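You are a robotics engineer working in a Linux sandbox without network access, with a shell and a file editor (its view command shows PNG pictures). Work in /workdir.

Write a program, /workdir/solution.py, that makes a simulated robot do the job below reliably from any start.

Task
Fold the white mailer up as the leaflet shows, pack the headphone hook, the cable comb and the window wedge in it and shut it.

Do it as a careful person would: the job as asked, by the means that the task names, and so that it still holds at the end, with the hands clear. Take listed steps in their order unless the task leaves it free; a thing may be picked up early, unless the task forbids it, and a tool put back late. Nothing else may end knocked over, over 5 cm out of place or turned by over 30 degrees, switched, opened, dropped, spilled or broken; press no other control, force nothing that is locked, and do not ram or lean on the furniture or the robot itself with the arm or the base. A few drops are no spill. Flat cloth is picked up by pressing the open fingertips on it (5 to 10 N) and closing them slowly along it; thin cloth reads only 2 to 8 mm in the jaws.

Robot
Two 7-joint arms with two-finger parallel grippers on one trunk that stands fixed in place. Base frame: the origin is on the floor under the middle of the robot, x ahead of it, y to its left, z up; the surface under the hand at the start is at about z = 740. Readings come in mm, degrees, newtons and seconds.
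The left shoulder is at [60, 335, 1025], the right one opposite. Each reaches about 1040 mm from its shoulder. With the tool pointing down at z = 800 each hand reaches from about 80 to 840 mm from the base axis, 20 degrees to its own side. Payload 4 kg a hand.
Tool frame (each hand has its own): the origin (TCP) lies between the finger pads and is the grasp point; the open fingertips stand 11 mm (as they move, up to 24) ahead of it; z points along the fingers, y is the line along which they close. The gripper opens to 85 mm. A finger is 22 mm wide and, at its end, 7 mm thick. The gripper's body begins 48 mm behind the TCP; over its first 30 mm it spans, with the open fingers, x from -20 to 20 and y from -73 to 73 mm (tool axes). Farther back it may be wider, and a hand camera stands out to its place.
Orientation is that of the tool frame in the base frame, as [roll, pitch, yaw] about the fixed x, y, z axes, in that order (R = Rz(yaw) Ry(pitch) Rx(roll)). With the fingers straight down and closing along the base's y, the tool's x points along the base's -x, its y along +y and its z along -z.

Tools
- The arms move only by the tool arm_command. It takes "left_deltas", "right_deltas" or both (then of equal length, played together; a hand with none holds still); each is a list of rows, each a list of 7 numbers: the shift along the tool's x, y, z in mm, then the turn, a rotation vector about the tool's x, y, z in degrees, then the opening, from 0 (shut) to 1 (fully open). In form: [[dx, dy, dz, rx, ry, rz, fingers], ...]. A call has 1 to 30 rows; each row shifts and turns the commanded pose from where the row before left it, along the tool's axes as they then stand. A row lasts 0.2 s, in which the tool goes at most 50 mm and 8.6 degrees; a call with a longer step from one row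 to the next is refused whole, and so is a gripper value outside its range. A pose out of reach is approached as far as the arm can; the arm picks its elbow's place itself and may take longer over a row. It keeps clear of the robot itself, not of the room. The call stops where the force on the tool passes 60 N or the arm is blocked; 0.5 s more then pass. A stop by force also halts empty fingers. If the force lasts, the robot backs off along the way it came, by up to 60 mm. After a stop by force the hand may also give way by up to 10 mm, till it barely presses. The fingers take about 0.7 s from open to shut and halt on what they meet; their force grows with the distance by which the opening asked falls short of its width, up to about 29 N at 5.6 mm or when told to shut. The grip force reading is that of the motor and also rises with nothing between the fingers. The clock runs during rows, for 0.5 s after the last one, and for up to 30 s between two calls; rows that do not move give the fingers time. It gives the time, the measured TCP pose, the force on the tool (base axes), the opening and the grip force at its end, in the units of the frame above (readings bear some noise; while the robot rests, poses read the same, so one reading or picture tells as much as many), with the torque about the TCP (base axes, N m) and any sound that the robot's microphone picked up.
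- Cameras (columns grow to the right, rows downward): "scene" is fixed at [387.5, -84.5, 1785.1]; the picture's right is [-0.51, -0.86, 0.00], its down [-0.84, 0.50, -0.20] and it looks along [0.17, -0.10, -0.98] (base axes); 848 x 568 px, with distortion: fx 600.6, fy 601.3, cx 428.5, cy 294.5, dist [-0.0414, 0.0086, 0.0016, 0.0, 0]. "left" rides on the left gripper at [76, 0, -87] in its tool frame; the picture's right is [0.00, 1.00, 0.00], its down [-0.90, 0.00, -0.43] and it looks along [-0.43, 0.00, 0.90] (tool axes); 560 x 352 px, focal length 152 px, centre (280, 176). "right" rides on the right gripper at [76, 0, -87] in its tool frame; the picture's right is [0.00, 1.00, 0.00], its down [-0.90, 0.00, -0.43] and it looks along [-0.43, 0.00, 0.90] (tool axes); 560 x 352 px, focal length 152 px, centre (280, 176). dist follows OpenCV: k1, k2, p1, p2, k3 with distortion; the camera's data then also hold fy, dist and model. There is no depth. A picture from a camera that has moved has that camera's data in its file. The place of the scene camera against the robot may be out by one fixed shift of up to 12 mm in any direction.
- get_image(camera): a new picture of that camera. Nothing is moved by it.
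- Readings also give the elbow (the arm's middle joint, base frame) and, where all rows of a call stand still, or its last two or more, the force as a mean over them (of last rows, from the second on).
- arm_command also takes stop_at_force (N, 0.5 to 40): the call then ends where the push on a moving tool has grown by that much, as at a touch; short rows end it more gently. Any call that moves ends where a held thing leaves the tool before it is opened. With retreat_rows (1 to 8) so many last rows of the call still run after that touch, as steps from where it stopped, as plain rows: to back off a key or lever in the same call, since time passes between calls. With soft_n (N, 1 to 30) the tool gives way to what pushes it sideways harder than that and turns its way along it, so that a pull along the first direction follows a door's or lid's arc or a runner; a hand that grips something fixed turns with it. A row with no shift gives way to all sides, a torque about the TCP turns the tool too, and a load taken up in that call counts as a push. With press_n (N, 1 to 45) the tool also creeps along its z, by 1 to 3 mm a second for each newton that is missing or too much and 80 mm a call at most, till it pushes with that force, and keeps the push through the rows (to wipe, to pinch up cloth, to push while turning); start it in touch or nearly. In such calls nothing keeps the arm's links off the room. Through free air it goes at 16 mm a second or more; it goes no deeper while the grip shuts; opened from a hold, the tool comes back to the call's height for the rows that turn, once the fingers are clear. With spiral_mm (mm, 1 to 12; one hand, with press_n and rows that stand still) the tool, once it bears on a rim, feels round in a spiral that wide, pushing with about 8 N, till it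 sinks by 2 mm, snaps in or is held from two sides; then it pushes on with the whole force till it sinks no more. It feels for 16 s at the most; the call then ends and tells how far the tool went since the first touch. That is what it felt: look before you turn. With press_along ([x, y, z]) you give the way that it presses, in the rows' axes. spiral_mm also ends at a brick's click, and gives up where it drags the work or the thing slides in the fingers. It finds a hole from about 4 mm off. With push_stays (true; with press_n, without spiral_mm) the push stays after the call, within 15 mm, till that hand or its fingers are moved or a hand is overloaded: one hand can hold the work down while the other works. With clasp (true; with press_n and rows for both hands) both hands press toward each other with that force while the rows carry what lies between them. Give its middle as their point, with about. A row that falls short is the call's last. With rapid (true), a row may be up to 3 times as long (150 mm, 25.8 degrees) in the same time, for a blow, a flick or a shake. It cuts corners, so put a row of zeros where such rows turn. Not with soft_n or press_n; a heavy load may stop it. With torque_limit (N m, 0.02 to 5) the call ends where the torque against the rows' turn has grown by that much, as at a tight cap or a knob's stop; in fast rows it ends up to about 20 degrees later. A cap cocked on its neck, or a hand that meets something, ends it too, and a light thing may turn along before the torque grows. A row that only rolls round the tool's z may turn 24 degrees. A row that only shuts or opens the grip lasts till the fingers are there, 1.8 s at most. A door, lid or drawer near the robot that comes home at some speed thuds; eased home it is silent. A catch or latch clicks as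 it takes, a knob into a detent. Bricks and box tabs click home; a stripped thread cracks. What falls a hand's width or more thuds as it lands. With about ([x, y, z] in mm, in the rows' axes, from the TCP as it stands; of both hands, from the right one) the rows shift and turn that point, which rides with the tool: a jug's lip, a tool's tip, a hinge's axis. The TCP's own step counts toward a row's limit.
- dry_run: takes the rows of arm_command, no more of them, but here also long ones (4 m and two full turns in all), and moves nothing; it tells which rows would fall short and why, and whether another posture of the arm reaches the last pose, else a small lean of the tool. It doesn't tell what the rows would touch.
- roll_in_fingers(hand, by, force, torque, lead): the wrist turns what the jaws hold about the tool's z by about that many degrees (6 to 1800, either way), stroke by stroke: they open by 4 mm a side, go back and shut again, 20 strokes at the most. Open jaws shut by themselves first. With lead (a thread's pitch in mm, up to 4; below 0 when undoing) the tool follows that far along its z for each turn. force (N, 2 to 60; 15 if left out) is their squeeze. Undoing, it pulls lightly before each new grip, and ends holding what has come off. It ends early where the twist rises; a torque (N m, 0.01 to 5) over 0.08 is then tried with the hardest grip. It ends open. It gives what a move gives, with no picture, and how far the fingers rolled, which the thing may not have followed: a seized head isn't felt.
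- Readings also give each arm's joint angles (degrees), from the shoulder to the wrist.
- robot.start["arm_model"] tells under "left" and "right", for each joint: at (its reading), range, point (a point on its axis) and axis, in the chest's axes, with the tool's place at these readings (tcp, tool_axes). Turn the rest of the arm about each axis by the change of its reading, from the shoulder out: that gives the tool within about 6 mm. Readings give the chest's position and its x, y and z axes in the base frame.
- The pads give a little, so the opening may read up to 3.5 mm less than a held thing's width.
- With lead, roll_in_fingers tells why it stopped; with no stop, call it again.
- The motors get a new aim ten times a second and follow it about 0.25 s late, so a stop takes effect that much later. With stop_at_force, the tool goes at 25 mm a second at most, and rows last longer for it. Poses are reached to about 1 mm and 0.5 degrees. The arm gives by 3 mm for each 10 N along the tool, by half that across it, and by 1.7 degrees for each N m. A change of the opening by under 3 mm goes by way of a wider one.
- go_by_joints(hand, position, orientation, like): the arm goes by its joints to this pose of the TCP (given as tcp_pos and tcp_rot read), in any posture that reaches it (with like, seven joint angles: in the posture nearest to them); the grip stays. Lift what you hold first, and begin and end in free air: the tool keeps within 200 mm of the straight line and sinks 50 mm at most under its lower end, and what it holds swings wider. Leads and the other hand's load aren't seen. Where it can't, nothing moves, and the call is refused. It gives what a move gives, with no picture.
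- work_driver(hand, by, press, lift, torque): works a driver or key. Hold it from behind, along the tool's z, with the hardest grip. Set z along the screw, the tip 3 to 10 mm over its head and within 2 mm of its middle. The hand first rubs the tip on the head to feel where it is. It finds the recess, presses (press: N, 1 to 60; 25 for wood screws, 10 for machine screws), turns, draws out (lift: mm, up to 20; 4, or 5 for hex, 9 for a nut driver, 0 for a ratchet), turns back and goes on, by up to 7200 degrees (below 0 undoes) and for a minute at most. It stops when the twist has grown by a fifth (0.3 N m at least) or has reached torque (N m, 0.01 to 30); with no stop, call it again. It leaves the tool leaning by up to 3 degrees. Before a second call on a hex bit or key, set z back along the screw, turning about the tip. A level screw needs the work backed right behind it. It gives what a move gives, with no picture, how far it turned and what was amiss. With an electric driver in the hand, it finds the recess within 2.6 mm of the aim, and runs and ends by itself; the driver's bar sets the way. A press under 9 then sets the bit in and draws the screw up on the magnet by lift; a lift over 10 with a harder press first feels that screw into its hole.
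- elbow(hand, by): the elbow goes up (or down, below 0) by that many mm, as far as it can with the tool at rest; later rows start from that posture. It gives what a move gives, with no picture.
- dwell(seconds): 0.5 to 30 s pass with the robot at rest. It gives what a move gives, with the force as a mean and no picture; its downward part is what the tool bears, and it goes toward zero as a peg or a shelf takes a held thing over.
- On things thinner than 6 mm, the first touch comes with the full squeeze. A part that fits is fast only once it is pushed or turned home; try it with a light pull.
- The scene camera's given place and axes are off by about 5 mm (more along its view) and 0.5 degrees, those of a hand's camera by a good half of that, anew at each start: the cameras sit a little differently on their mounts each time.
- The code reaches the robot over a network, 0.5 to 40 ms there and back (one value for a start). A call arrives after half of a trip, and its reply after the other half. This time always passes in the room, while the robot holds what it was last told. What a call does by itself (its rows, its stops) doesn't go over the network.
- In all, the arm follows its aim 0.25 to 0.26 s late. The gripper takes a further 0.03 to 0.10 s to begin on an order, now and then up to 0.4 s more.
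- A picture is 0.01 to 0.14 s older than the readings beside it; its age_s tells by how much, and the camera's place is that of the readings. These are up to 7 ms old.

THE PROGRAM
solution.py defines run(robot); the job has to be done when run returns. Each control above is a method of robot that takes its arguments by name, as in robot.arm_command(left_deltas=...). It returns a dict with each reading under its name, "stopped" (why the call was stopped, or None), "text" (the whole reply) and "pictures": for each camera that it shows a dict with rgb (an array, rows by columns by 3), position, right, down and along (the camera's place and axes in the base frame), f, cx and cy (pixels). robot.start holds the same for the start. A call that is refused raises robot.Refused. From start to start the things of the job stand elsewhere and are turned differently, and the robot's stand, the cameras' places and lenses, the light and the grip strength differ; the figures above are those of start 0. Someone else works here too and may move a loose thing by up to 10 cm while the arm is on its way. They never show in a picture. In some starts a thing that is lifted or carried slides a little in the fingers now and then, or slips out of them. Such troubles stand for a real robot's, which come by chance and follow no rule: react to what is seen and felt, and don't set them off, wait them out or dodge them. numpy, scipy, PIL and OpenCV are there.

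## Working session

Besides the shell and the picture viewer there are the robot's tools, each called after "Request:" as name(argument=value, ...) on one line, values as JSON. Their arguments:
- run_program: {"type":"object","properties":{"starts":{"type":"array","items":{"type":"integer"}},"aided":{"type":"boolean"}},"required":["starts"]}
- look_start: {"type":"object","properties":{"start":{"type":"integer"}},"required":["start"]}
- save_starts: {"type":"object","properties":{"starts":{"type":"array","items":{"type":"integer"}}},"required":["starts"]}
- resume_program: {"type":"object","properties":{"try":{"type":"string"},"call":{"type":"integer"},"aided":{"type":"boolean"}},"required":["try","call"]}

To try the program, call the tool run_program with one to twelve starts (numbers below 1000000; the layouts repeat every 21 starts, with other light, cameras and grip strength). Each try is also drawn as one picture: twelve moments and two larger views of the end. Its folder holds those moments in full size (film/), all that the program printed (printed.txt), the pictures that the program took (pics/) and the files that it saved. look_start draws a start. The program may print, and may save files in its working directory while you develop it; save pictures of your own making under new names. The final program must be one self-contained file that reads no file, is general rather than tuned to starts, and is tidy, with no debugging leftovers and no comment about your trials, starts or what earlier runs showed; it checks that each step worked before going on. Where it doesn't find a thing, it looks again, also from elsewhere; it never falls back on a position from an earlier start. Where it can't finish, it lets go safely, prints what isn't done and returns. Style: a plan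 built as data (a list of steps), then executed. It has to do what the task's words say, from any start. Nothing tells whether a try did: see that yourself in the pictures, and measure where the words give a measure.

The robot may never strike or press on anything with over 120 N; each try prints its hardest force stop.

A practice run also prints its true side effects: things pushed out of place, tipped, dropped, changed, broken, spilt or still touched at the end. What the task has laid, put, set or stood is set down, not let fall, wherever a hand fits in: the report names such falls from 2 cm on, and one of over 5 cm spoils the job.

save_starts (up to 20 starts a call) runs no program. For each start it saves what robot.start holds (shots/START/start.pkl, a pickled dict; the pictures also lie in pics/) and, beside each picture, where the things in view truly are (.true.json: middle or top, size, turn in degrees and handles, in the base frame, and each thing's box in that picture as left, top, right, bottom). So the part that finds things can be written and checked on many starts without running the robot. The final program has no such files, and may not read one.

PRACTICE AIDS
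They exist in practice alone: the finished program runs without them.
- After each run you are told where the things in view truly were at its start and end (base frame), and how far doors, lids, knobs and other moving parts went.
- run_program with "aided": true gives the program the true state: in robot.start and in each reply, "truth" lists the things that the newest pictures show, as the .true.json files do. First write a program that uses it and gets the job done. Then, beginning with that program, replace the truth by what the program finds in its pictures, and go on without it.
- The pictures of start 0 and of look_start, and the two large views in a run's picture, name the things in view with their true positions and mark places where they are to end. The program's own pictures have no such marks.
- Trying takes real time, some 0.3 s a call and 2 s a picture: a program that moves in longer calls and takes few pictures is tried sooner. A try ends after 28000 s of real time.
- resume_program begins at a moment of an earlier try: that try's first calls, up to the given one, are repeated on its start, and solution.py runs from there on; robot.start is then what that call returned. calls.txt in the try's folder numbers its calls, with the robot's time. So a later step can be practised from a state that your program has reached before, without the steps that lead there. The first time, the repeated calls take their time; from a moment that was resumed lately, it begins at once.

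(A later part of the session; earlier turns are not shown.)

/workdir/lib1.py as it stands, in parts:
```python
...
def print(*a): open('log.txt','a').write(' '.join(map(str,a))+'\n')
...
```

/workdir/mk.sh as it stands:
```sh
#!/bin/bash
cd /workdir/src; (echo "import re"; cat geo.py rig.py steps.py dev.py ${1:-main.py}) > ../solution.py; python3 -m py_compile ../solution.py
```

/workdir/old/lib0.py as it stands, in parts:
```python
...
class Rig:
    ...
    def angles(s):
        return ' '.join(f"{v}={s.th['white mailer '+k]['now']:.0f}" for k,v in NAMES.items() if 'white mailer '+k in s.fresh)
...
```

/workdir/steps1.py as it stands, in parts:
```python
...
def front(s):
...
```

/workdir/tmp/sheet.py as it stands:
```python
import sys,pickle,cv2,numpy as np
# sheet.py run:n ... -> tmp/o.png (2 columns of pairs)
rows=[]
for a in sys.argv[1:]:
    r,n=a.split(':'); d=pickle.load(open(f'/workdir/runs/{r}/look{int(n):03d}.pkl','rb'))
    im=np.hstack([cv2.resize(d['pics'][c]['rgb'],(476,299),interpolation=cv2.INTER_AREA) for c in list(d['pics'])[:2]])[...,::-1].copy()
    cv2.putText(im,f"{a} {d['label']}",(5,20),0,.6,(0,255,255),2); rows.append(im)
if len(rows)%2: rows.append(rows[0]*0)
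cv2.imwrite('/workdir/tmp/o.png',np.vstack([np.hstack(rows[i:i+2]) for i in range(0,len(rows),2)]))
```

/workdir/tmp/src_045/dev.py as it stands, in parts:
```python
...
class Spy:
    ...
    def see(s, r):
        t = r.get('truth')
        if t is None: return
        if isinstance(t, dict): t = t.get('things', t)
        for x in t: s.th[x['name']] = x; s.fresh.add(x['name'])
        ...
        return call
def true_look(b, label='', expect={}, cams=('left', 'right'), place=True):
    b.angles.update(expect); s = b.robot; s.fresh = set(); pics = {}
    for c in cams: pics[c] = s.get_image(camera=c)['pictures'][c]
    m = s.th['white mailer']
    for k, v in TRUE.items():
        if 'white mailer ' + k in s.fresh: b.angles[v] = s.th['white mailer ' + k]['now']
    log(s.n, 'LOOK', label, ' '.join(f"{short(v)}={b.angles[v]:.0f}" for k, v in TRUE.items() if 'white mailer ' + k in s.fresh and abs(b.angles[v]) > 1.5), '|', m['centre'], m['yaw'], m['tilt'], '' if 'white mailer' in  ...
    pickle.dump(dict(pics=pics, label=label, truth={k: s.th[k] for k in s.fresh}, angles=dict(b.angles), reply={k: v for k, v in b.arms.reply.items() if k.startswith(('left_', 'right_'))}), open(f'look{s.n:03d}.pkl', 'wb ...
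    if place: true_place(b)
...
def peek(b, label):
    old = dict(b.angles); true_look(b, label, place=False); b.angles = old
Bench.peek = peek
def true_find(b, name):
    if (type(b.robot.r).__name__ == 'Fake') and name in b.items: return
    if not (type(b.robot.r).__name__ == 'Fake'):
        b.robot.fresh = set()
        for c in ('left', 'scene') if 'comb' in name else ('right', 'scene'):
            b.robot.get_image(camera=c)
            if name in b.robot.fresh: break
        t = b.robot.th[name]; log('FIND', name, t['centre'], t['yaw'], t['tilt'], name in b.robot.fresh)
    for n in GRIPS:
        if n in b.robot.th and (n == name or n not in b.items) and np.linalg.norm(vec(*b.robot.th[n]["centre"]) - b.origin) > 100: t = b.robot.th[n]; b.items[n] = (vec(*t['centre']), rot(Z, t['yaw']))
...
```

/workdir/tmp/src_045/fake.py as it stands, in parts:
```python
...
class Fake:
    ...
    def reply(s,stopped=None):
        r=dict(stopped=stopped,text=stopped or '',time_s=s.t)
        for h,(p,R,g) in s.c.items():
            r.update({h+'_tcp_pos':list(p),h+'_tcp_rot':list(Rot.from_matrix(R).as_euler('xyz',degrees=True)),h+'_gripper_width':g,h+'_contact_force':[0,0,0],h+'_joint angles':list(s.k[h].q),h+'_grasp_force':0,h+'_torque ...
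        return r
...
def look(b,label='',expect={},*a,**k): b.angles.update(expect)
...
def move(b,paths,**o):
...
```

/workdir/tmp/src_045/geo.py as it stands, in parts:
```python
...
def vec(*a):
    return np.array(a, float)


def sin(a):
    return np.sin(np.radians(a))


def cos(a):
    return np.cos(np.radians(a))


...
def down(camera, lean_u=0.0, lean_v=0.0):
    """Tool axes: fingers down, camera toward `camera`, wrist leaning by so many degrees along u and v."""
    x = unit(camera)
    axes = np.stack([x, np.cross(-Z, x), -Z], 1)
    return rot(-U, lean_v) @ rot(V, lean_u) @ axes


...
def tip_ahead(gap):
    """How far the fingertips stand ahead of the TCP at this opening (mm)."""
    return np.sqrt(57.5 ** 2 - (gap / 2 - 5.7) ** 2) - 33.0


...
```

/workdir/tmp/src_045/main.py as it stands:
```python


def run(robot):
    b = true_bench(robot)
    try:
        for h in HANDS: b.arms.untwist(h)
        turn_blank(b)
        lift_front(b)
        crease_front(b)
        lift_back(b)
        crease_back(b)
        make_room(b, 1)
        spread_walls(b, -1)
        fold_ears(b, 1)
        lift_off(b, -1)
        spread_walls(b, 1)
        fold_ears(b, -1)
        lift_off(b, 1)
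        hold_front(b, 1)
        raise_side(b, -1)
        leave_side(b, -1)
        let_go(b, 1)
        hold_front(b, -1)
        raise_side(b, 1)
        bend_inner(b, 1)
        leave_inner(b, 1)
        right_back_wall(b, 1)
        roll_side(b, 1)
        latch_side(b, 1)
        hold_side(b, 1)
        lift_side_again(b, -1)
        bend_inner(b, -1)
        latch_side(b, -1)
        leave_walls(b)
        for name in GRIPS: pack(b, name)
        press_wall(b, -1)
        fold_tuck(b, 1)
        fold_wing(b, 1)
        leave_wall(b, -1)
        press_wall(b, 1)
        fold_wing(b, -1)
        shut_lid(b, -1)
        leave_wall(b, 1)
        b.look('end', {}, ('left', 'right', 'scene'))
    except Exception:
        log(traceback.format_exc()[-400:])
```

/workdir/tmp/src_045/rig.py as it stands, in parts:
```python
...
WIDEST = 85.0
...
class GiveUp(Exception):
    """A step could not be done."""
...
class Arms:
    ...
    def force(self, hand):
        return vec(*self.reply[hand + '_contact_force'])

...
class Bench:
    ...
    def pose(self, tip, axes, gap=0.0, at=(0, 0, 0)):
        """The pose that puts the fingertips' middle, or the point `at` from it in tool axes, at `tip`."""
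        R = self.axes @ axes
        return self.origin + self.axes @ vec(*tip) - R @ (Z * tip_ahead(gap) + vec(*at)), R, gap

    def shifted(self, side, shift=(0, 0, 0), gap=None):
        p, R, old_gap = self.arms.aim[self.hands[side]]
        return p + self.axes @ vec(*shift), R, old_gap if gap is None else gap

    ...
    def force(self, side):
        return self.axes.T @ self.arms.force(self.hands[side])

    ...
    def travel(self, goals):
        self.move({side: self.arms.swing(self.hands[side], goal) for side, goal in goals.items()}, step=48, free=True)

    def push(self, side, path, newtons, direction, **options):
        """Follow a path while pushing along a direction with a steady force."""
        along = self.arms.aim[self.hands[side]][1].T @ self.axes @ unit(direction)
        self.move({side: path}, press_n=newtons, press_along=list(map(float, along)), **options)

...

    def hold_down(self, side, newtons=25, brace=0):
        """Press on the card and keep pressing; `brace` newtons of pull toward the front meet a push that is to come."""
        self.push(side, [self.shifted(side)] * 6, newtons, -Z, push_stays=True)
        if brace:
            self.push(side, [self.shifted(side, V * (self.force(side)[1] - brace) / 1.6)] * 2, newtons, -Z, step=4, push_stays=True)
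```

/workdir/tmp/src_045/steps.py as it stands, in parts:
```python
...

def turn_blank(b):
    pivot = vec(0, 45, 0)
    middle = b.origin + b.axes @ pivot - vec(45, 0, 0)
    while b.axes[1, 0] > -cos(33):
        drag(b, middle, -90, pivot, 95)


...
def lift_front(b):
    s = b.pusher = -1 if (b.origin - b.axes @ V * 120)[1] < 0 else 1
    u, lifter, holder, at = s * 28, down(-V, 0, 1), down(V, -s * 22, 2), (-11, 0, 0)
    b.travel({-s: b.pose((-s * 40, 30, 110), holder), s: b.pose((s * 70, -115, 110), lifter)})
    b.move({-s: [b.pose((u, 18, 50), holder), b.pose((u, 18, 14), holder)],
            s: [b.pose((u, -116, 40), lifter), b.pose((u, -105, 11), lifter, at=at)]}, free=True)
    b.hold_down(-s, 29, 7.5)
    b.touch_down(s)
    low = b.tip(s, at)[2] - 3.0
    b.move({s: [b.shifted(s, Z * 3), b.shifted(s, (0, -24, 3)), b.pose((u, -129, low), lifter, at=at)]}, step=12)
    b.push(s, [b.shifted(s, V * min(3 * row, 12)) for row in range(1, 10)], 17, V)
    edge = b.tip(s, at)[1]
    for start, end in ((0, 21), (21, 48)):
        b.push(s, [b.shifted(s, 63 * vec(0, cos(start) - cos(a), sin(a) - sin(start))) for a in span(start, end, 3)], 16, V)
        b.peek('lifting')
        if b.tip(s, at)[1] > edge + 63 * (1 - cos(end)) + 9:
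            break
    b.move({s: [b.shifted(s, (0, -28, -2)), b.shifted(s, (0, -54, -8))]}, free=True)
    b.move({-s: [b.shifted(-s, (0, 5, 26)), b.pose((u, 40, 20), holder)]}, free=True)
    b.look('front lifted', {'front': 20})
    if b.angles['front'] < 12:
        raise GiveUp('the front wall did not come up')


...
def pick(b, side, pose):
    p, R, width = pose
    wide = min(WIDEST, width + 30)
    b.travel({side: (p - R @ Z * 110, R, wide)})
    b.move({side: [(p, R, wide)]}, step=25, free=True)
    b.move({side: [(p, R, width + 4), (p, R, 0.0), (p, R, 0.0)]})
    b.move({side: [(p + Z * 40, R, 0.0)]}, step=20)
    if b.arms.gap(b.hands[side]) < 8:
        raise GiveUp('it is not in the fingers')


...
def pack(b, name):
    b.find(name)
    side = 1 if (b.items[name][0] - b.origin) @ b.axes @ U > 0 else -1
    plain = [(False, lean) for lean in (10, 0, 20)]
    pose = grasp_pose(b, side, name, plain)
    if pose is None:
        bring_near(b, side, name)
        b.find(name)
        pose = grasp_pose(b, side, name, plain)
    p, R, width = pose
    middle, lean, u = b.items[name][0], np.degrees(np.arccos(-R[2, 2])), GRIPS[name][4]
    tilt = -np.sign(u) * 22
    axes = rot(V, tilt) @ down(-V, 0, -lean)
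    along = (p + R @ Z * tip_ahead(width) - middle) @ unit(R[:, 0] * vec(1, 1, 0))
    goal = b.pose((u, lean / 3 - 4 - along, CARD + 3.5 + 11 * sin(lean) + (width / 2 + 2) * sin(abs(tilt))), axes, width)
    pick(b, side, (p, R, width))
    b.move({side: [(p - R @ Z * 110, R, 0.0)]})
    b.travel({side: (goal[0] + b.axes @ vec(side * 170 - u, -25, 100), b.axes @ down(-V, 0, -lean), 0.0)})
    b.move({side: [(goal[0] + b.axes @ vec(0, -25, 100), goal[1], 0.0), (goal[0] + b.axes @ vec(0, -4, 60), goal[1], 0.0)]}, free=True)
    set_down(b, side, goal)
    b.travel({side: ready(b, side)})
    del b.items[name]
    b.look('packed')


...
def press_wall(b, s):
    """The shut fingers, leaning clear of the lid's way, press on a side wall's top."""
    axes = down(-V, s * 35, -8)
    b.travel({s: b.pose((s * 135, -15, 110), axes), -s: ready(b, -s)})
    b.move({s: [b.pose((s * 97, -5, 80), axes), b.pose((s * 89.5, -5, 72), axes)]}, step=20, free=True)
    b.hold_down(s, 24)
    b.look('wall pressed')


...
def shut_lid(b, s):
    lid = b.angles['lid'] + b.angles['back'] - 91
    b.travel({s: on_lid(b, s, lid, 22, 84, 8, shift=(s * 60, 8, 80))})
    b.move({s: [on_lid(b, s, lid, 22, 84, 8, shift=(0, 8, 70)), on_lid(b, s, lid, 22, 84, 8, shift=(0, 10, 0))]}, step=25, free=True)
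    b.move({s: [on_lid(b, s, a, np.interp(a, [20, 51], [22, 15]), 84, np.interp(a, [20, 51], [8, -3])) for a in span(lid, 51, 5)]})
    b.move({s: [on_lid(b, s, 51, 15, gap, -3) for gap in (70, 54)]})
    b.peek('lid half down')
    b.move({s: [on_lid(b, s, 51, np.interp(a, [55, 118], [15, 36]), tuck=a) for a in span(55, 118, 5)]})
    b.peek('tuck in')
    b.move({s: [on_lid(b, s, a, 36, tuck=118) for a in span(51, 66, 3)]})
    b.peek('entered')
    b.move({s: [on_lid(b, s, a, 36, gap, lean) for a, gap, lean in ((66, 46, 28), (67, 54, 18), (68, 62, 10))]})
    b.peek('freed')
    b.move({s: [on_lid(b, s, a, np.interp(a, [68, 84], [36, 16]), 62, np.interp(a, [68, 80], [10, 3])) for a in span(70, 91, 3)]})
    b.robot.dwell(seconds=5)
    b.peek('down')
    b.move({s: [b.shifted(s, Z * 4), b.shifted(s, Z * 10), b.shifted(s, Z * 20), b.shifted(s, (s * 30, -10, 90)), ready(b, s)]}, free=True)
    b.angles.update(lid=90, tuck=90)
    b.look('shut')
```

```bash
cd /workdir; python3 tmp/sheet.py 027_start14:17 027_start14:27 027_start14:33 027_start14:54 027_start14:64 033_start14:5 033_start14:22 033_start14:47 033_start14:56 033_start14:72
```

```text
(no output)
```

View /workdir/tmp/o.png

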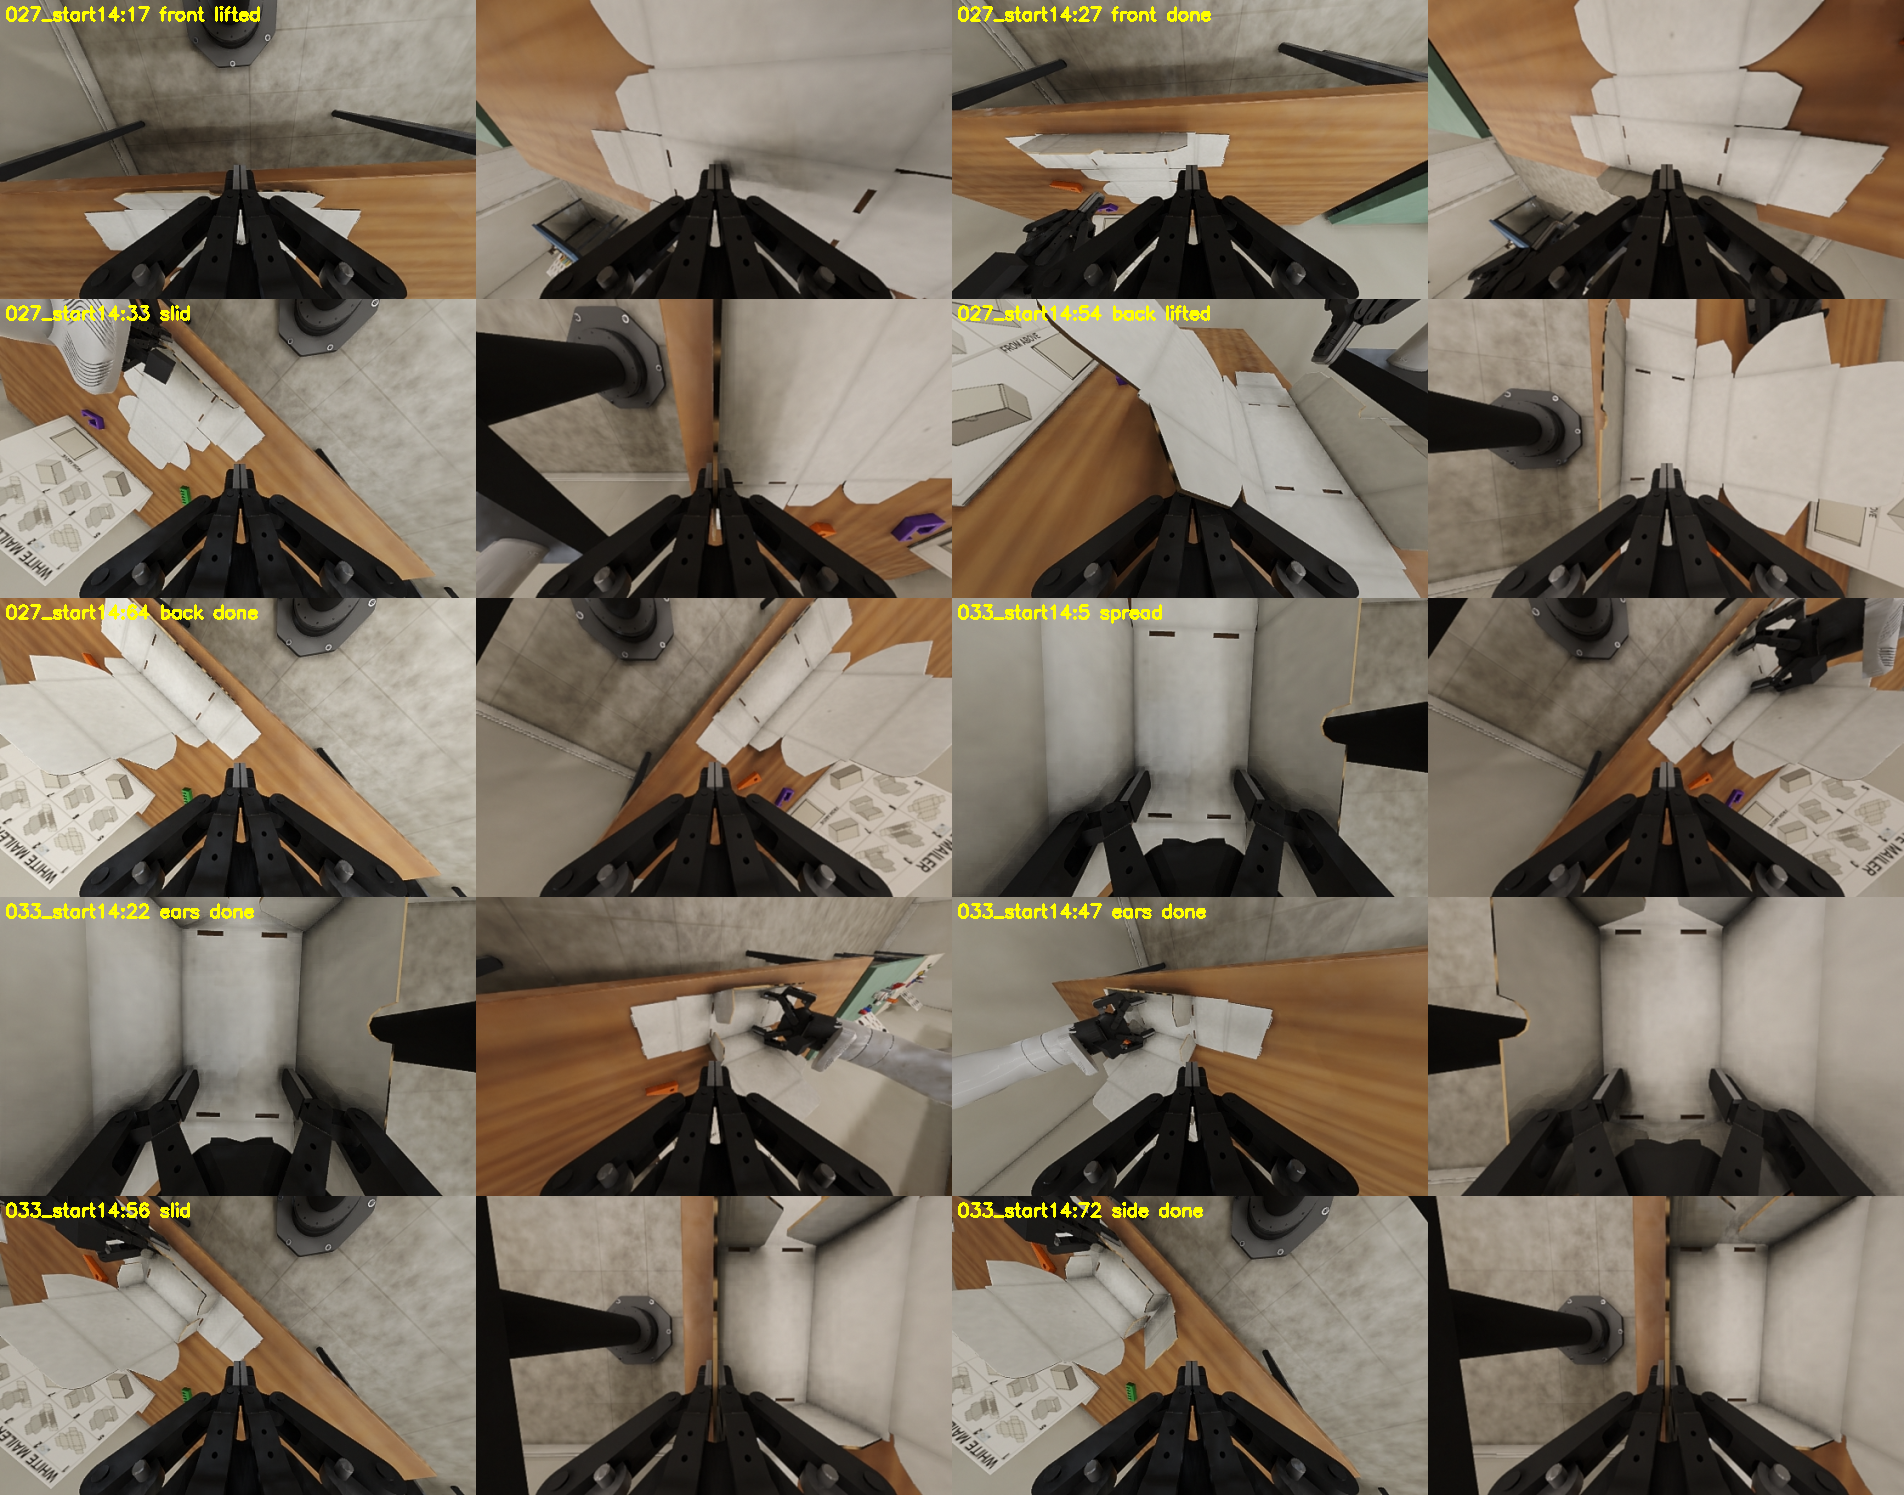

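```bash
cd /workdir; cat runs/027_start9/log.txt | cut -c1-260 | head -20; echo; head -18 runs/027_start14/log.txt | cut -c1-220; python3 - <<'E'
import pickle,json,numpy as np
for i in range(21):
    st=pickle.load(open(f'shots/{i}/start.pkl','rb')); t={x['name']:x for x in json.load(open(f'shots/{i}/pics/000_scene.true.json'))['things']}
    m=t['white mailer']; c=st['pictures']['scene']
    print(i,m['centre'],m['yaw'],m['foot_top_z'],np.round(c['position']),round(c['f']),st['chest position'],st['left_tcp_pos'],st['right_tcp_pos'], round(st['pictures']['left']['f'],1),st['pictures']['left']['cx'])
print(list(t)); print([k for k in st])
E
```

```text
1 lift_front t=6 |+ [ 71.7 -114.7 111.7] e[1.7 0.4 1.7] F[-0.3 -0.1 0.6] g0 |- [-39.1 29.9 107.7] e[ 0.9 -0.1 -2.3] F[-0.8 -0.2 0.2] g0
2 lift_front t=7 |+ [ 25.4 -115.5 10.9] e[-2.6 0.6 -0.3] F[-0.1 -0.4 0. ] g0 |- [29.6 17. 14.6] e[ 1.7 -1. 0.7] F[ 0.6 0.7 -0.1] g0
3 lift_front t=9 |- [29.7 17.9 3.1] e[ 1. 0. -11.2] F[-6.7 -7.7 27.7] g0
4 lift_front t=10 |- [29.7 18. 3.1] e[-0.8 4.3 8.9] F[-4.1 4.4 24.4] g0
5 lift_front t=12 |+ [ 26.6 -117.4 3. ] e[-0.5 -1.5 7.9] F[-0.2 0.9 0.1] g0 stopped in row 5 (
6 lift_front t=13 |+ [ 28.3 -140.1 0.6] e[ 0.3 -0. 0.6] F[-0.3 0.1 -0.3] g0
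7 lift_front t=14 |+ [ 28.4 -128.7 0.6] e[ 0.4 -0.3 0.6] F[ 0.9 0.5 -0.5] g0 stops so far: 1, the hardest at 60 N stopped in row 4 (left hand): the force on the tool passed its limit at 60 N (the readings are from after the stop); the commanded pose is now the
)
           ~~~~~~~~~~~~~~^^^^^^^^^^^^^^^^^^^^^^^^^^^^^^^^^^^^^^^^^^^^^^^^^^^^^^^^^^^^^^^^^^^^^
  File "solution.py", line 188, in move
    raise GiveUp('the hand met something: ' + str(stopped))
<run_path>.GiveUp: the hand met something: stopped in row 4 (left hand): the force on the tool passed its limit at 60 N (the readings are from after the stop); the commanded pose is now the measured one


1 lift_front t=6 |+ [ 40.6 29.2 108.3] e[ 0.5 -0.7 -1.6] F[-0.5 0.1 -0.5] g0 |- [ -71.9 -117.5 110.6] e[-1.9 -2.5 0.6] F[0.5 0.2 0.6] g0
2 lift_front t=8 |+ [-28.5 17.1 13.6] e[-0.5 -0.9 -0.4] F[ 0.9 0.4 -0.8] g0 |- [ -28.3 -113.6 10.5] e[-0.3 2.4 -0.7] F[ 0.6 -0.1 -0.3] g0
3 lift_front t=9 |+ [-29.4 18.4 3. ] e[ -1. 0.5 -10.9] F[ 6.7 -8.5 27.7] g0
4 lift_front t=11 |+ [-29.5 18.5 3. ] e[0.8 4.3 8.8] F[ 3.2 3.7 25.2] g0
5 lift_front t=12 |- [ -28.1 -116.1 3.2] e[ 0. -0.9 8.2] F[-0.6 1.3 0.6] g0 stopped in row 5 (
6 lift_front t=14 |- [ -26.5 -138.6 -0. ] e[ 1.5 1.4 -0.2] F[-0.2 -0.6 -0.1] g0
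7 lift_front t=17 |- [ -25.9 -123.1 -1.5] e[ 2.3 5.6 -1.7] F[ -1.1 -18. 3.9] g0
8 lift_front t=19 |- [ -25.7 -119.9 19.8] e[ -0.5 -11.8 0.1] F[ -0.8 -16.2 -0.1] g0
10 LOOK lifting F=20 | [581.0, -22.0, 741.0] -93.0 0  ? (36s)
11 lift_front t=21 |- [-25.9 -98.6 49.2] e[-0.7 -5.5 5.3] F[ -0.7 -10.4 7.1] g0
13 LOOK lifting F=53 | [581.0, -22.0, 741.0] -93.0 0  ? (44s)
14 lift_front t=22 |- [ -26.6 -148.2 38.1] e[-1.1 -2.2 -0.9] F[-0.1 -0.7 -0.5] g0
15 lift_front t=23 |+ [-28.3 32.1 4.7] e[ -0.3 -7.8 -15.3] F[-0.2 -0.3 0.3] g0
17 LOOK front lifted F=22 | [578.0, -22.0, 741.0] -93.0 0  ? (51s)
18 crease_front t=24 |+ [-28.4 39.6 14.6] e[-0.4 -0.3 0.6] F[-0.1 0.3 1.4] g0 |- [ -27.5 -135.4 7.9] e[0.5 0.9 1.2] F[-0.3 -0.1 -0.1] g0
19 crease_front t=26 |+ [-29.1 40.7 3.3] e[ -0.6 0.6 -11. ] F[ 5.4 -6.5 23.6] g0
20 crease_front t=30 |- [-28.4 -30.4 30.1] e[-0.3 -0.1 4.1] F[-1.8 -4.6 6.1] g0
21 crease_front t=36 |+ [-30.2 43.4 3. ] e[-0.5 -1.5 7.2] F[ 3.5 -3.7 23.3] g0 |- [-28.6 -29.9 29.7] e[-0.5 0.3 3.7] F[-1.7 -3.8 5.9] g0
0 [510.0, -74.0, 741.0] -65.0 [740.0, 743.0] [ 388.  -84. 1785.] 601 [0.1, 0.0, 1024.7] [523.7, 145.0, 1011.1] [484.3, -398.5, 1023.4] 151.7 280.0
1 [551.0, 77.0, 741.0] -78.0 [740.0, 743.0] [ 387.  -82. 1743.] 478 [-0.2, -0.1, 1024.6] [431.6, 158.7, 1061.5] [490.5, -234.3, 1005.3] 151.7 280.0
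2 [507.0, -36.0, 741.0] -88.0 [740.0, 743.0] [ 434. -156. 1718.] 522 [0.2, -0.0, 1024.7] [511.3, 183.8, 1049.6] [463.1, -284.5, 1048.5] 151.7 280.0
3 [442.0, -50.0, 741.0] -81.0 [740.0, 743.0] [ 322. -144. 1778.] 554 [-0.1, -0.1, 1024.8] [447.3, 106.0, 1053.1] [414.8, -198.9, 1078.7] 151.7 280.0
4 [561.0, 2.0, 741.0] -64.0 [740.0, 743.0] [ 398.  -52. 1757.] 608 [0.1, -0.0, 1024.9] [428.6, 166.4, 1066.0] [495.5, -223.6, 1011.9] 151.7 280.0
5 [557.0, -41.0, 741.0] -62.0 [740.0, 743.0] [ 430. -127. 1750.] 608 [0.1, -0.1, 1024.9] [520.7, 155.3, 1039.9] [476.0, -363.9, 1027.0] 151.7 280.0
6 [472.0, -72.0, 741.0] -72.0 [740.0, 743.0] [ 289. -161. 1724.] 626 [0.1, -0.1, 1024.9] [538.7, 71.4, 1081.5] [533.2, -330.3, 991.1] 151.7 280.0
7 [556.0, -2.0, 741.0] -102.0 [740.0, 743.0] [ 486. -122. 1771.] 581 [0.1, 0.2, 1024.7] [442.6, 124.5, 1076.1] [464.5, -282.1, 1069.5] 151.7 280.0
8 [634.0, 8.0, 741.0] 74.0 [740.0, 743.0] [ 299. -128. 1730.] 612 [-0.0, 0.0, 1024.6] [500.5, 211.8, 1020.7] [481.6, -252.2, 1014.4] 151.7 280.0
9 [506.0, 53.0, 741.0] -90.0 [740.0, 743.0] [ 240.  -62. 1675.] 619 [-0.1, -0.1, 1025.0] [435.7, 146.6, 1064.7] [479.6, -255.8, 1047.1] 151.7 280.0
10 [498.0, -157.0, 741.0] -75.0 [740.0, 743.0] [ 369.  -57. 1758.] 607 [0.1, 0.0, 1024.8] [454.3, 71.3, 1068.1] [461.6, -390.4, 1066.1] 151.7 280.0
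11 [584.0, -64.0, 741.0] -64.0 [740.0, 743.0] [ 385. -183. 1698.] 618 [0.1, -0.1, 1024.8] [443.0, 122.7, 1065.5] [472.4, -268.8, 1008.5] 151.7 280.0
12 [428.0, -5.0, 741.0] -81.0 [740.0, 743.0] [ 305. -167. 1727.] 660 [0.2, 0.0, 1024.8] [520.7, 154.9, 995.0] [549.9, -363.9, 972.6] 151.7 280.0
13 [495.0, 50.0, 741.0] -108.0 [740.0, 743.0] [ 283.  107. 1722.] 580 [0.0, 0.0, 1024.9] [478.8, 256.4, 1049.9] [513.2, -178.7, 982.1] 151.7 280.0
14 [574.0, -22.0, 741.0] -93.0 [740.0, 743.0] [ 571.  -36. 1757.] 499 [-0.0, -0.2, 1024.7] [506.2, 197.9, 1051.3] [525.8, -342.0, 1012.1] 151.7 280.0
15 [564.0, -50.0, 741.0] -69.0 [740.0, 743.0] [ 477.  -85. 1748.] 541 [0.0, -0.0, 1024.8] [530.4, 118.8, 1018.3] [464.5, -282.1, 1026.9] 151.7 280.0
16 [553.0, 5.0, 741.0] -92.0 [740.0, 743.0] [ 550.  260. 1681.] 576 [0.2, 0.2, 1024.7] [441.1, 129.3, 1045.9] [492.5, -229.7, 986.8] 151.7 280.0
17 [576.0, -19.0, 741.0] -107.0 [740.0, 743.0] [ 496.  -89. 1797.] 606 [0.0, -0.1, 1024.7] [507.8, 193.5, 1037.8] [471.4, -270.6, 1050.7] 151.7 280.0
18 [492.0, 4.0, 741.0] -85.0 [740.0, 743.0] [ 330.  -28. 1687.] 540 [-0.2, 0.0, 1024.9] [499.8, 212.7, 1023.0] [494.5, -226.3, 1051.2] 151.7 280.0
19 [447.0, 56.0, 741.0] -86.0 [740.0, 743.0] [ 273. -411. 2037.] 745 [-0.2, -0.0, 1024.7] [477.6, 259.1, 1038.7] [505.1, -200.8, 1041.8] 151.7 280.0
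20 [552.0, -50.0, 741.0] -63.0 [740.0, 743.0] [ 374. -116. 1722.] 572 [0.0, -0.2, 1024.7] [446.5, 110.4, 1054.3] [486.3, -243.2, 1055.9] 151.7 280.0
['white mailer', 'headphone hook', 'white mailer inside', 'cable comb', 'window wedge', 'white mailer left inner wall', 'white mailer left wall top', 'white mailer left outer wall', 'white mailer right front ear', 'white mailer left front ear', 'white mailer left back ear', 'white mailer right outer wall', 'white mailer right wall top', 'white mailer front wall', 'white mailer right inner wall', 'white mailer left lid wing']
['stopped', 'text', 'time_s', 'left_tcp_pos', 'left_tcp_rot', 'left_contact_force', 'left_torque', 'left_gripper_width', 'left_grasp_force', 'left_joint angles', 'left_elbow', 'right_tcp_pos', 'right_tcp_rot', 'right_contact_force', 'right_torque', 'right_gripper_width', 'right_grasp_force', 'right_joint angles', 'right_elbow', 'chest position', 'chest axes', 'pictures', 'arm_model']
```

```bash
cd /workdir
python3 - <<'E'
import re
p='src/rig.py'; s=open(p).read()
old=s[s.index("    def hold_down("):]
new='''    def hold_down(self, side, newtons=25, brace=None):
        """Press on the card and keep pressing. With `brace`, the drag along it is set to so many newtons toward the front."""
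        self.push(side, [self.shifted(side)] * 6, newtons, -Z, push_stays=True)
        if brace is not None:
            shift = (self.force(side) - V * brace) * vec(0.55, 0.75, 0)
            self.push(side, [self.shifted(side, shift)] * 2, newtons, -Z, step=4, push_stays=True)
'''
open(p,'w').write(s.replace(old,new))
p='src/steps.py'; s=open(p).read()
s=s.replace('''    b.hold_down(-s, 29, 7.5)
''','''    b.look('at the front')
    b.hold_down(-s, 28, 8)
''')
s=s.replace('''    b.push(s, [b.shifted(s, V * min(3 * row, 12)) for row in range(1, 10)], 17, V)
''','''    if not b.move({s: [b.shifted(s, V * 20)]}, step=2, stop_at_force=4):
        raise GiveUp('the front edge is not there')
    b.push(s, [b.shifted(s, V * min(row, 4)) for row in range(1, 9)], 16, V)
''')
s=s.replace('''    b.move({s: [b.pose((s * 97, -5, 80), axes), b.pose((s * 89.5, -5, 72), axes)]}, step=20, free=True)
    b.hold_down(s, 24)''','''    b.move({s: [b.pose((s * 94, -5, 80), axes), b.pose((s * 86.5, -5, 72), axes)]}, step=20, free=True)
    b.hold_down(s, 22, 0)''')
s=s.replace("np.interp(a, [68, 84], [36, 16]), 62","36, 62")
s=s.replace('''def turn_blank(b):''','''def survey(b):
    middle = b.origin + b.axes @ V * 50
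    for heading in (0, 90, 180):
        goals = {}
        for side in b.hands:
            R = down(vec(-cos(heading), side * sin(heading), 0), 0, 0)
            tip = vec(min(middle[0] + 70 * cos(heading), 620), middle[1] - side * (135 + 40 * sin(heading)), b.origin[2] + 110)
            goals[side] = tip - R @ Z * tip_ahead(WIDEST), R, WIDEST
        b.travel(goals)
        b.look('survey')


def turn_blank(b):''')
open(p,'w').write(s)
p='src/main.py'; s=open(p).read()
s=s.replace("        turn_blank(b)\n","        survey(b)\n        turn_blank(b)\n")
open(p,'w').write(s)
p='src/dev.py'; s=open(p).read()
s=s.replace("cams=('left', 'right'), place=True)","cams=('left', 'right', 'scene'), place=True)")
s=s.replace("true_look(b, label, place=False)","true_look(b, label, cams=('left', 'right'), place=False)")
s=s.replace("    b.angles.update(expect); s = b.robot;","    b.angles.update(expect); prior = dict(b.angles), b.origin.copy(), b.axes.copy(); s = b.robot;")
s=s.replace("dict(pics=pics, label=label,","dict(pics=pics, prior=prior, label=label,")
s=s.replace("""            b.robot.get_image(camera=c)
            if name in b.robot.fresh: break""","""            r = b.robot.get_image(camera=c)
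            pickle.dump(dict(pics=r['pictures'], truth=r['truth'], reply={k: v for k, v in b.arms.reply.items() if k.startswith(('left_', 'right_'))}), open(f'find{b.robot.n:03d}.pkl', 'wb'))
            if name in b.robot.fresh: break""")
open(p,'w').write(s)
p='src/steps.py'; s=open(p).read()
s=s.replace('''    b.move({side: [(p, R, wide)]}, step=25, free=True)
    b.move({side: [(p, R, width + 4)''','''    b.peek('above')
    b.move({side: [(p - R @ Z * 40, R, wide)]}, step=25, free=True)
    b.peek('near')
    b.move({side: [(p, R, wide)]}, step=25, free=True)
    b.move({side: [(p, R, width + 4)''')
s=s.replace('''    b.move({side: [(p - R @ Z * 110, R, 0.0)]})
    b.travel({side: (goal[0]''','''    b.move({side: [(p - R @ Z * 110, R, 0.0)]})
    b.peek('lifted')
    b.travel({side: (goal[0]''')
open(p,'w').write(s)
E
cat src/fake.py; cd src; (time C=1 OMP_NUM_THREADS=1 timeout 500 python3 -u fake.py 9 12 5 8 10 17 ) 2>&1 | cut -c1-250 | tail -30
```

```text
"""offline stand-in: runs solution.py's motions on the arm model; reports reach, joint margins, hand/arm clearance"""
import sys,json,pickle,importlib.util,os
from kin import *
import coll
from scipy.spatial import cKDTree
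spec=importlib.util.spec_from_file_location('sol',os.environ.get('SOL','/workdir/solution.py')); sol=importlib.util.module_from_spec(spec); spec.loader.exec_module(sol)
def segd(a,b,c,d):
    P=np.linspace(a,b,12); Q=np.linspace(c,d,12); return np.linalg.norm(P[:,None]-Q[None],axis=-1).min()
class Fake:
    Refused=Exception
    def __init__(s,i,hands=False):
        s.start=pickle.load(open(f'/workdir/shots/{i}/start.pkl','rb')); s.k={h:Kin(s.start,h) for h in sol.HANDS}; th={}
        for c in ['scene','left','right']:
            for t in json.load(open(f'/workdir/shots/{i}/pics/000_{c}.true.json'))['things']: th[t['name']]=t
        s.start['truth']=list(th.values()); s.c={h:list(s.k[h].fk(s.k[h].q)[:2])+[85.] for h in s.k}; s.t=0; s.rep={}; s.hands=hands
        s.start.update(s.reply())
    def reply(s,stopped=None):
        r=dict(stopped=stopped,text=stopped or '',time_s=s.t)
        for h,(p,R,g) in s.c.items():
            r.update({h+'_tcp_pos':list(p),h+'_tcp_rot':list(Rot.from_matrix(R).as_euler('xyz',degrees=True)),h+'_gripper_width':g,h+'_contact_force':[0,0,0],h+'_joint angles':list(s.k[h].q),h+'_grasp_force':0,h+'_torque':[0,0,0]})
        return r
    def note(s,key,val,info=''):
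        f=sys._getframe(1)
        while f.f_back and f.f_back.f_code.co_name!='run': f=f.f_back
        d=s.rep.setdefault(f.f_code.co_name,{})
        if key not in d or val<d[key][0]: d[key]=(val,f'{info}@{f.f_lineno}')
    def arm_command(s,**kw):
        rows={h:kw[h+'_deltas'] for h in s.k if kw.get(h+'_deltas')}; n=len(next(iter(rows.values()))); stop=None
        if 'stop_at_force' in kw: n=max(1,int(n*.55)); stop='stopped in row: as much'
        for i in range(n):
            for h in rows:
                r=rows[h][i]; p,R,g=s.c[h]; p=p+R@r[:3]; R=R@Rot.from_rotvec(r[3:6],degrees=True).as_matrix(); s.c[h]=[p,R,r[6]*85]
                e=s.k[h].go(p,R); m=s.k[h].margin()
                s.note('short',-(e[0]+e[1]*3),h[0]); s.note('joint',m.min(),f'{h[0]}{m.argmin()+1}')
            if i%3==0 or i==n-1:
                PL,PR=[s.k[h].fk(s.k[h].q)[2] for h in ('left','right')]
                s.note('arms',min(segd(PL[a],PL[a+2],PR[b],PR[b+2]) for a in (1,3) for b in (1,3))-100)
                s.note('low',min(PL[3,2],PL[5,2],PR[3,2],PR[5,2])-740-50)
                if 0:
                    C=[coll.hand(p+R[:,2]*tip_ahead(g),R,g)[0][::3] for p,R,g in s.c.values()]
                    s.note('hands',cKDTree(C[0]).query(C[1],distance_upper_bound=60)[0].min())
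        s.t+=n*.2+.5
        return s.reply(stop)
    def dry_run(s,**kw): return dict(text='')
    def dwell(s,seconds): s.t+=seconds; return s.reply()
    def go_by_joints(s,hand,position,orientation,like):
        k=s.k[hand]; k.q=np.array(like,float); R=Rot.from_euler('xyz',orientation,degrees=True).as_matrix(); k.go(np.array(position),R,60); s.c[hand][:2]=np.array(position),R; return s.reply()
def look(b,label='',expect={},*a,**k): b.angles.update(expect)
sol.Bench.look=look; sol.Bench.peek=lambda *a:None
_move=sol.Bench.move
def move(b,paths,**o):
    f=b.robot.r
    if f.hands:
        fr=sys._getframe(1)
        while fr.f_code.co_name in('travel','push','hold_down'): fr=fr.f_back
        rows=b.arms.cut_into_rows({b.hands[k]:v for k,v in paths.items()},15); best=(99,''); pl=sol.placements(b.angles); hb=(99,''); n=len(next(iter(rows.values())))
        for i in range(n):
            C={}
            for h in sol.HANDS:
                p,R,g=rows[h][i] if h in rows else b.arms.aim[h]
                P,L=coll.hand(b.axes.T@(p+R[:,2]*tip_ahead(g)-b.origin),b.axes.T@R,g); C[h]=P,L=P[::2],L[::2]
                if h in rows and o.get('free') and i>=min(2,n-1):
                    for nm in sol.PANELS:
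                        d=coll.panel_dist(P[P[:,2]<250],nm,pl) if (P[:,2]<250).any() else np.array([99]); j=d.argmin()
                        if d[j]<best[0]: best=(d[j],f'{h[0]}:{L[P[:,2]<250][j]}/{nm} {i}/{n}')
            d,j=cKDTree(C['left'][0]).query(C['right'][0],distance_upper_bound=40); k=d.argmin()
            if d[k]<hb[0]: hb=(d[k],f"{C['left'][1][j[k]]}-{C['right'][1][k]} {i}/{n}")
        if best[0]<5 or hb[0]<18: print(f'   {fr.f_code.co_name}@{fr.f_lineno}',f'card {best[0]:.0f} {best[1]}' if best[0]<5 else '',f'HANDS {hb[0]:.0f} {hb[1]}' if hb[0]<18 else '')
    return _move(b,paths,**o)
sol.Bench.move=move
def log(*a):
    if 'Traceback' in str(a) or 'Error' in str(a): print(*a)
sol.log=log
def one(i):
    f=Fake(i,hands=i==9 and 'C' in os.environ); sol.run(f); o=f'{i} t={f.t:.0f} '
    lim=dict(short=-1,joint=6,arms=20,hands=25,low=40)
    for fn,d in f.rep.items():
        x=[f'{k}={v:.0f}({w})' for k,(v,w) in d.items() if v<lim[k]]
        if x: o+=f' [{fn}: '+' '.join(x)+']'
    return o
if __name__=='__main__':
    from multiprocessing import Pool
    for o in Pool(2).imap(one,[int(a) for a in sys.argv[1:]] or range(21)): print(o,flush=True)
   shut_lid@826 card 0 l:palm/tuck 9/10 
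9 t=37 
12 t=37 
5 t=38 
8 t=44  [shut_lid: short=-827(l@832) joint=-13(l4@825)] [leave_wall: short=-661(r@767) joint=-13(r4@767) arms=-24(@767)]
10 t=38 
17 t=37 

real	0m2.095s
user	0m2.700s
sys	0m0.156s
```

```bash
cd /workdir; ./mk.sh; cd src; (time C=1 OMP_NUM_THREADS=1 timeout 550 python3 -u fake.py 9 12 5 8 10 17 ) 2>&1 | cut -c1-420 | tail -50
```

```text
   spread_walls@498 card 3 l:link/tuck 12/13 
   spread_walls@499 card 0 l:link/lid 2/9 
   spread_walls@499 card 1 r:link/front 8/9 
   grip_front@398 card 4 r:link/front ear R 4/5 
   right_back_wall@515 card 0 r:link/wing R 7/8 
   right_back_wall@517 card 0 r:pad/lid 2/30 
   latch_side@649 card 0 r:link/inner R 1/2 
   latch_side@649 card 0 l:link/inner L 1/2 
   leave_walls@662 card 0 r:base/lid 2/7 
9 t=286  [fold_ears: joint=5(r4@542)]
12 t=287  [fold_ears: joint=0(l7@543)]
5 t=286  [fold_ears: joint=0(l7@543)]
8 t=313  [fold_ears: joint=5(r4@542)] [roll_side: joint=1(r7@621)] [pack: short=-119(r@765) joint=-13(r4@765)]
10 t=287  [fold_ears: joint=0(l7@543)]
17 t=278  [fold_ears: joint=4(r4@542)]

real	0m40.187s
user	0m45.772s
sys	0m1.839s
```

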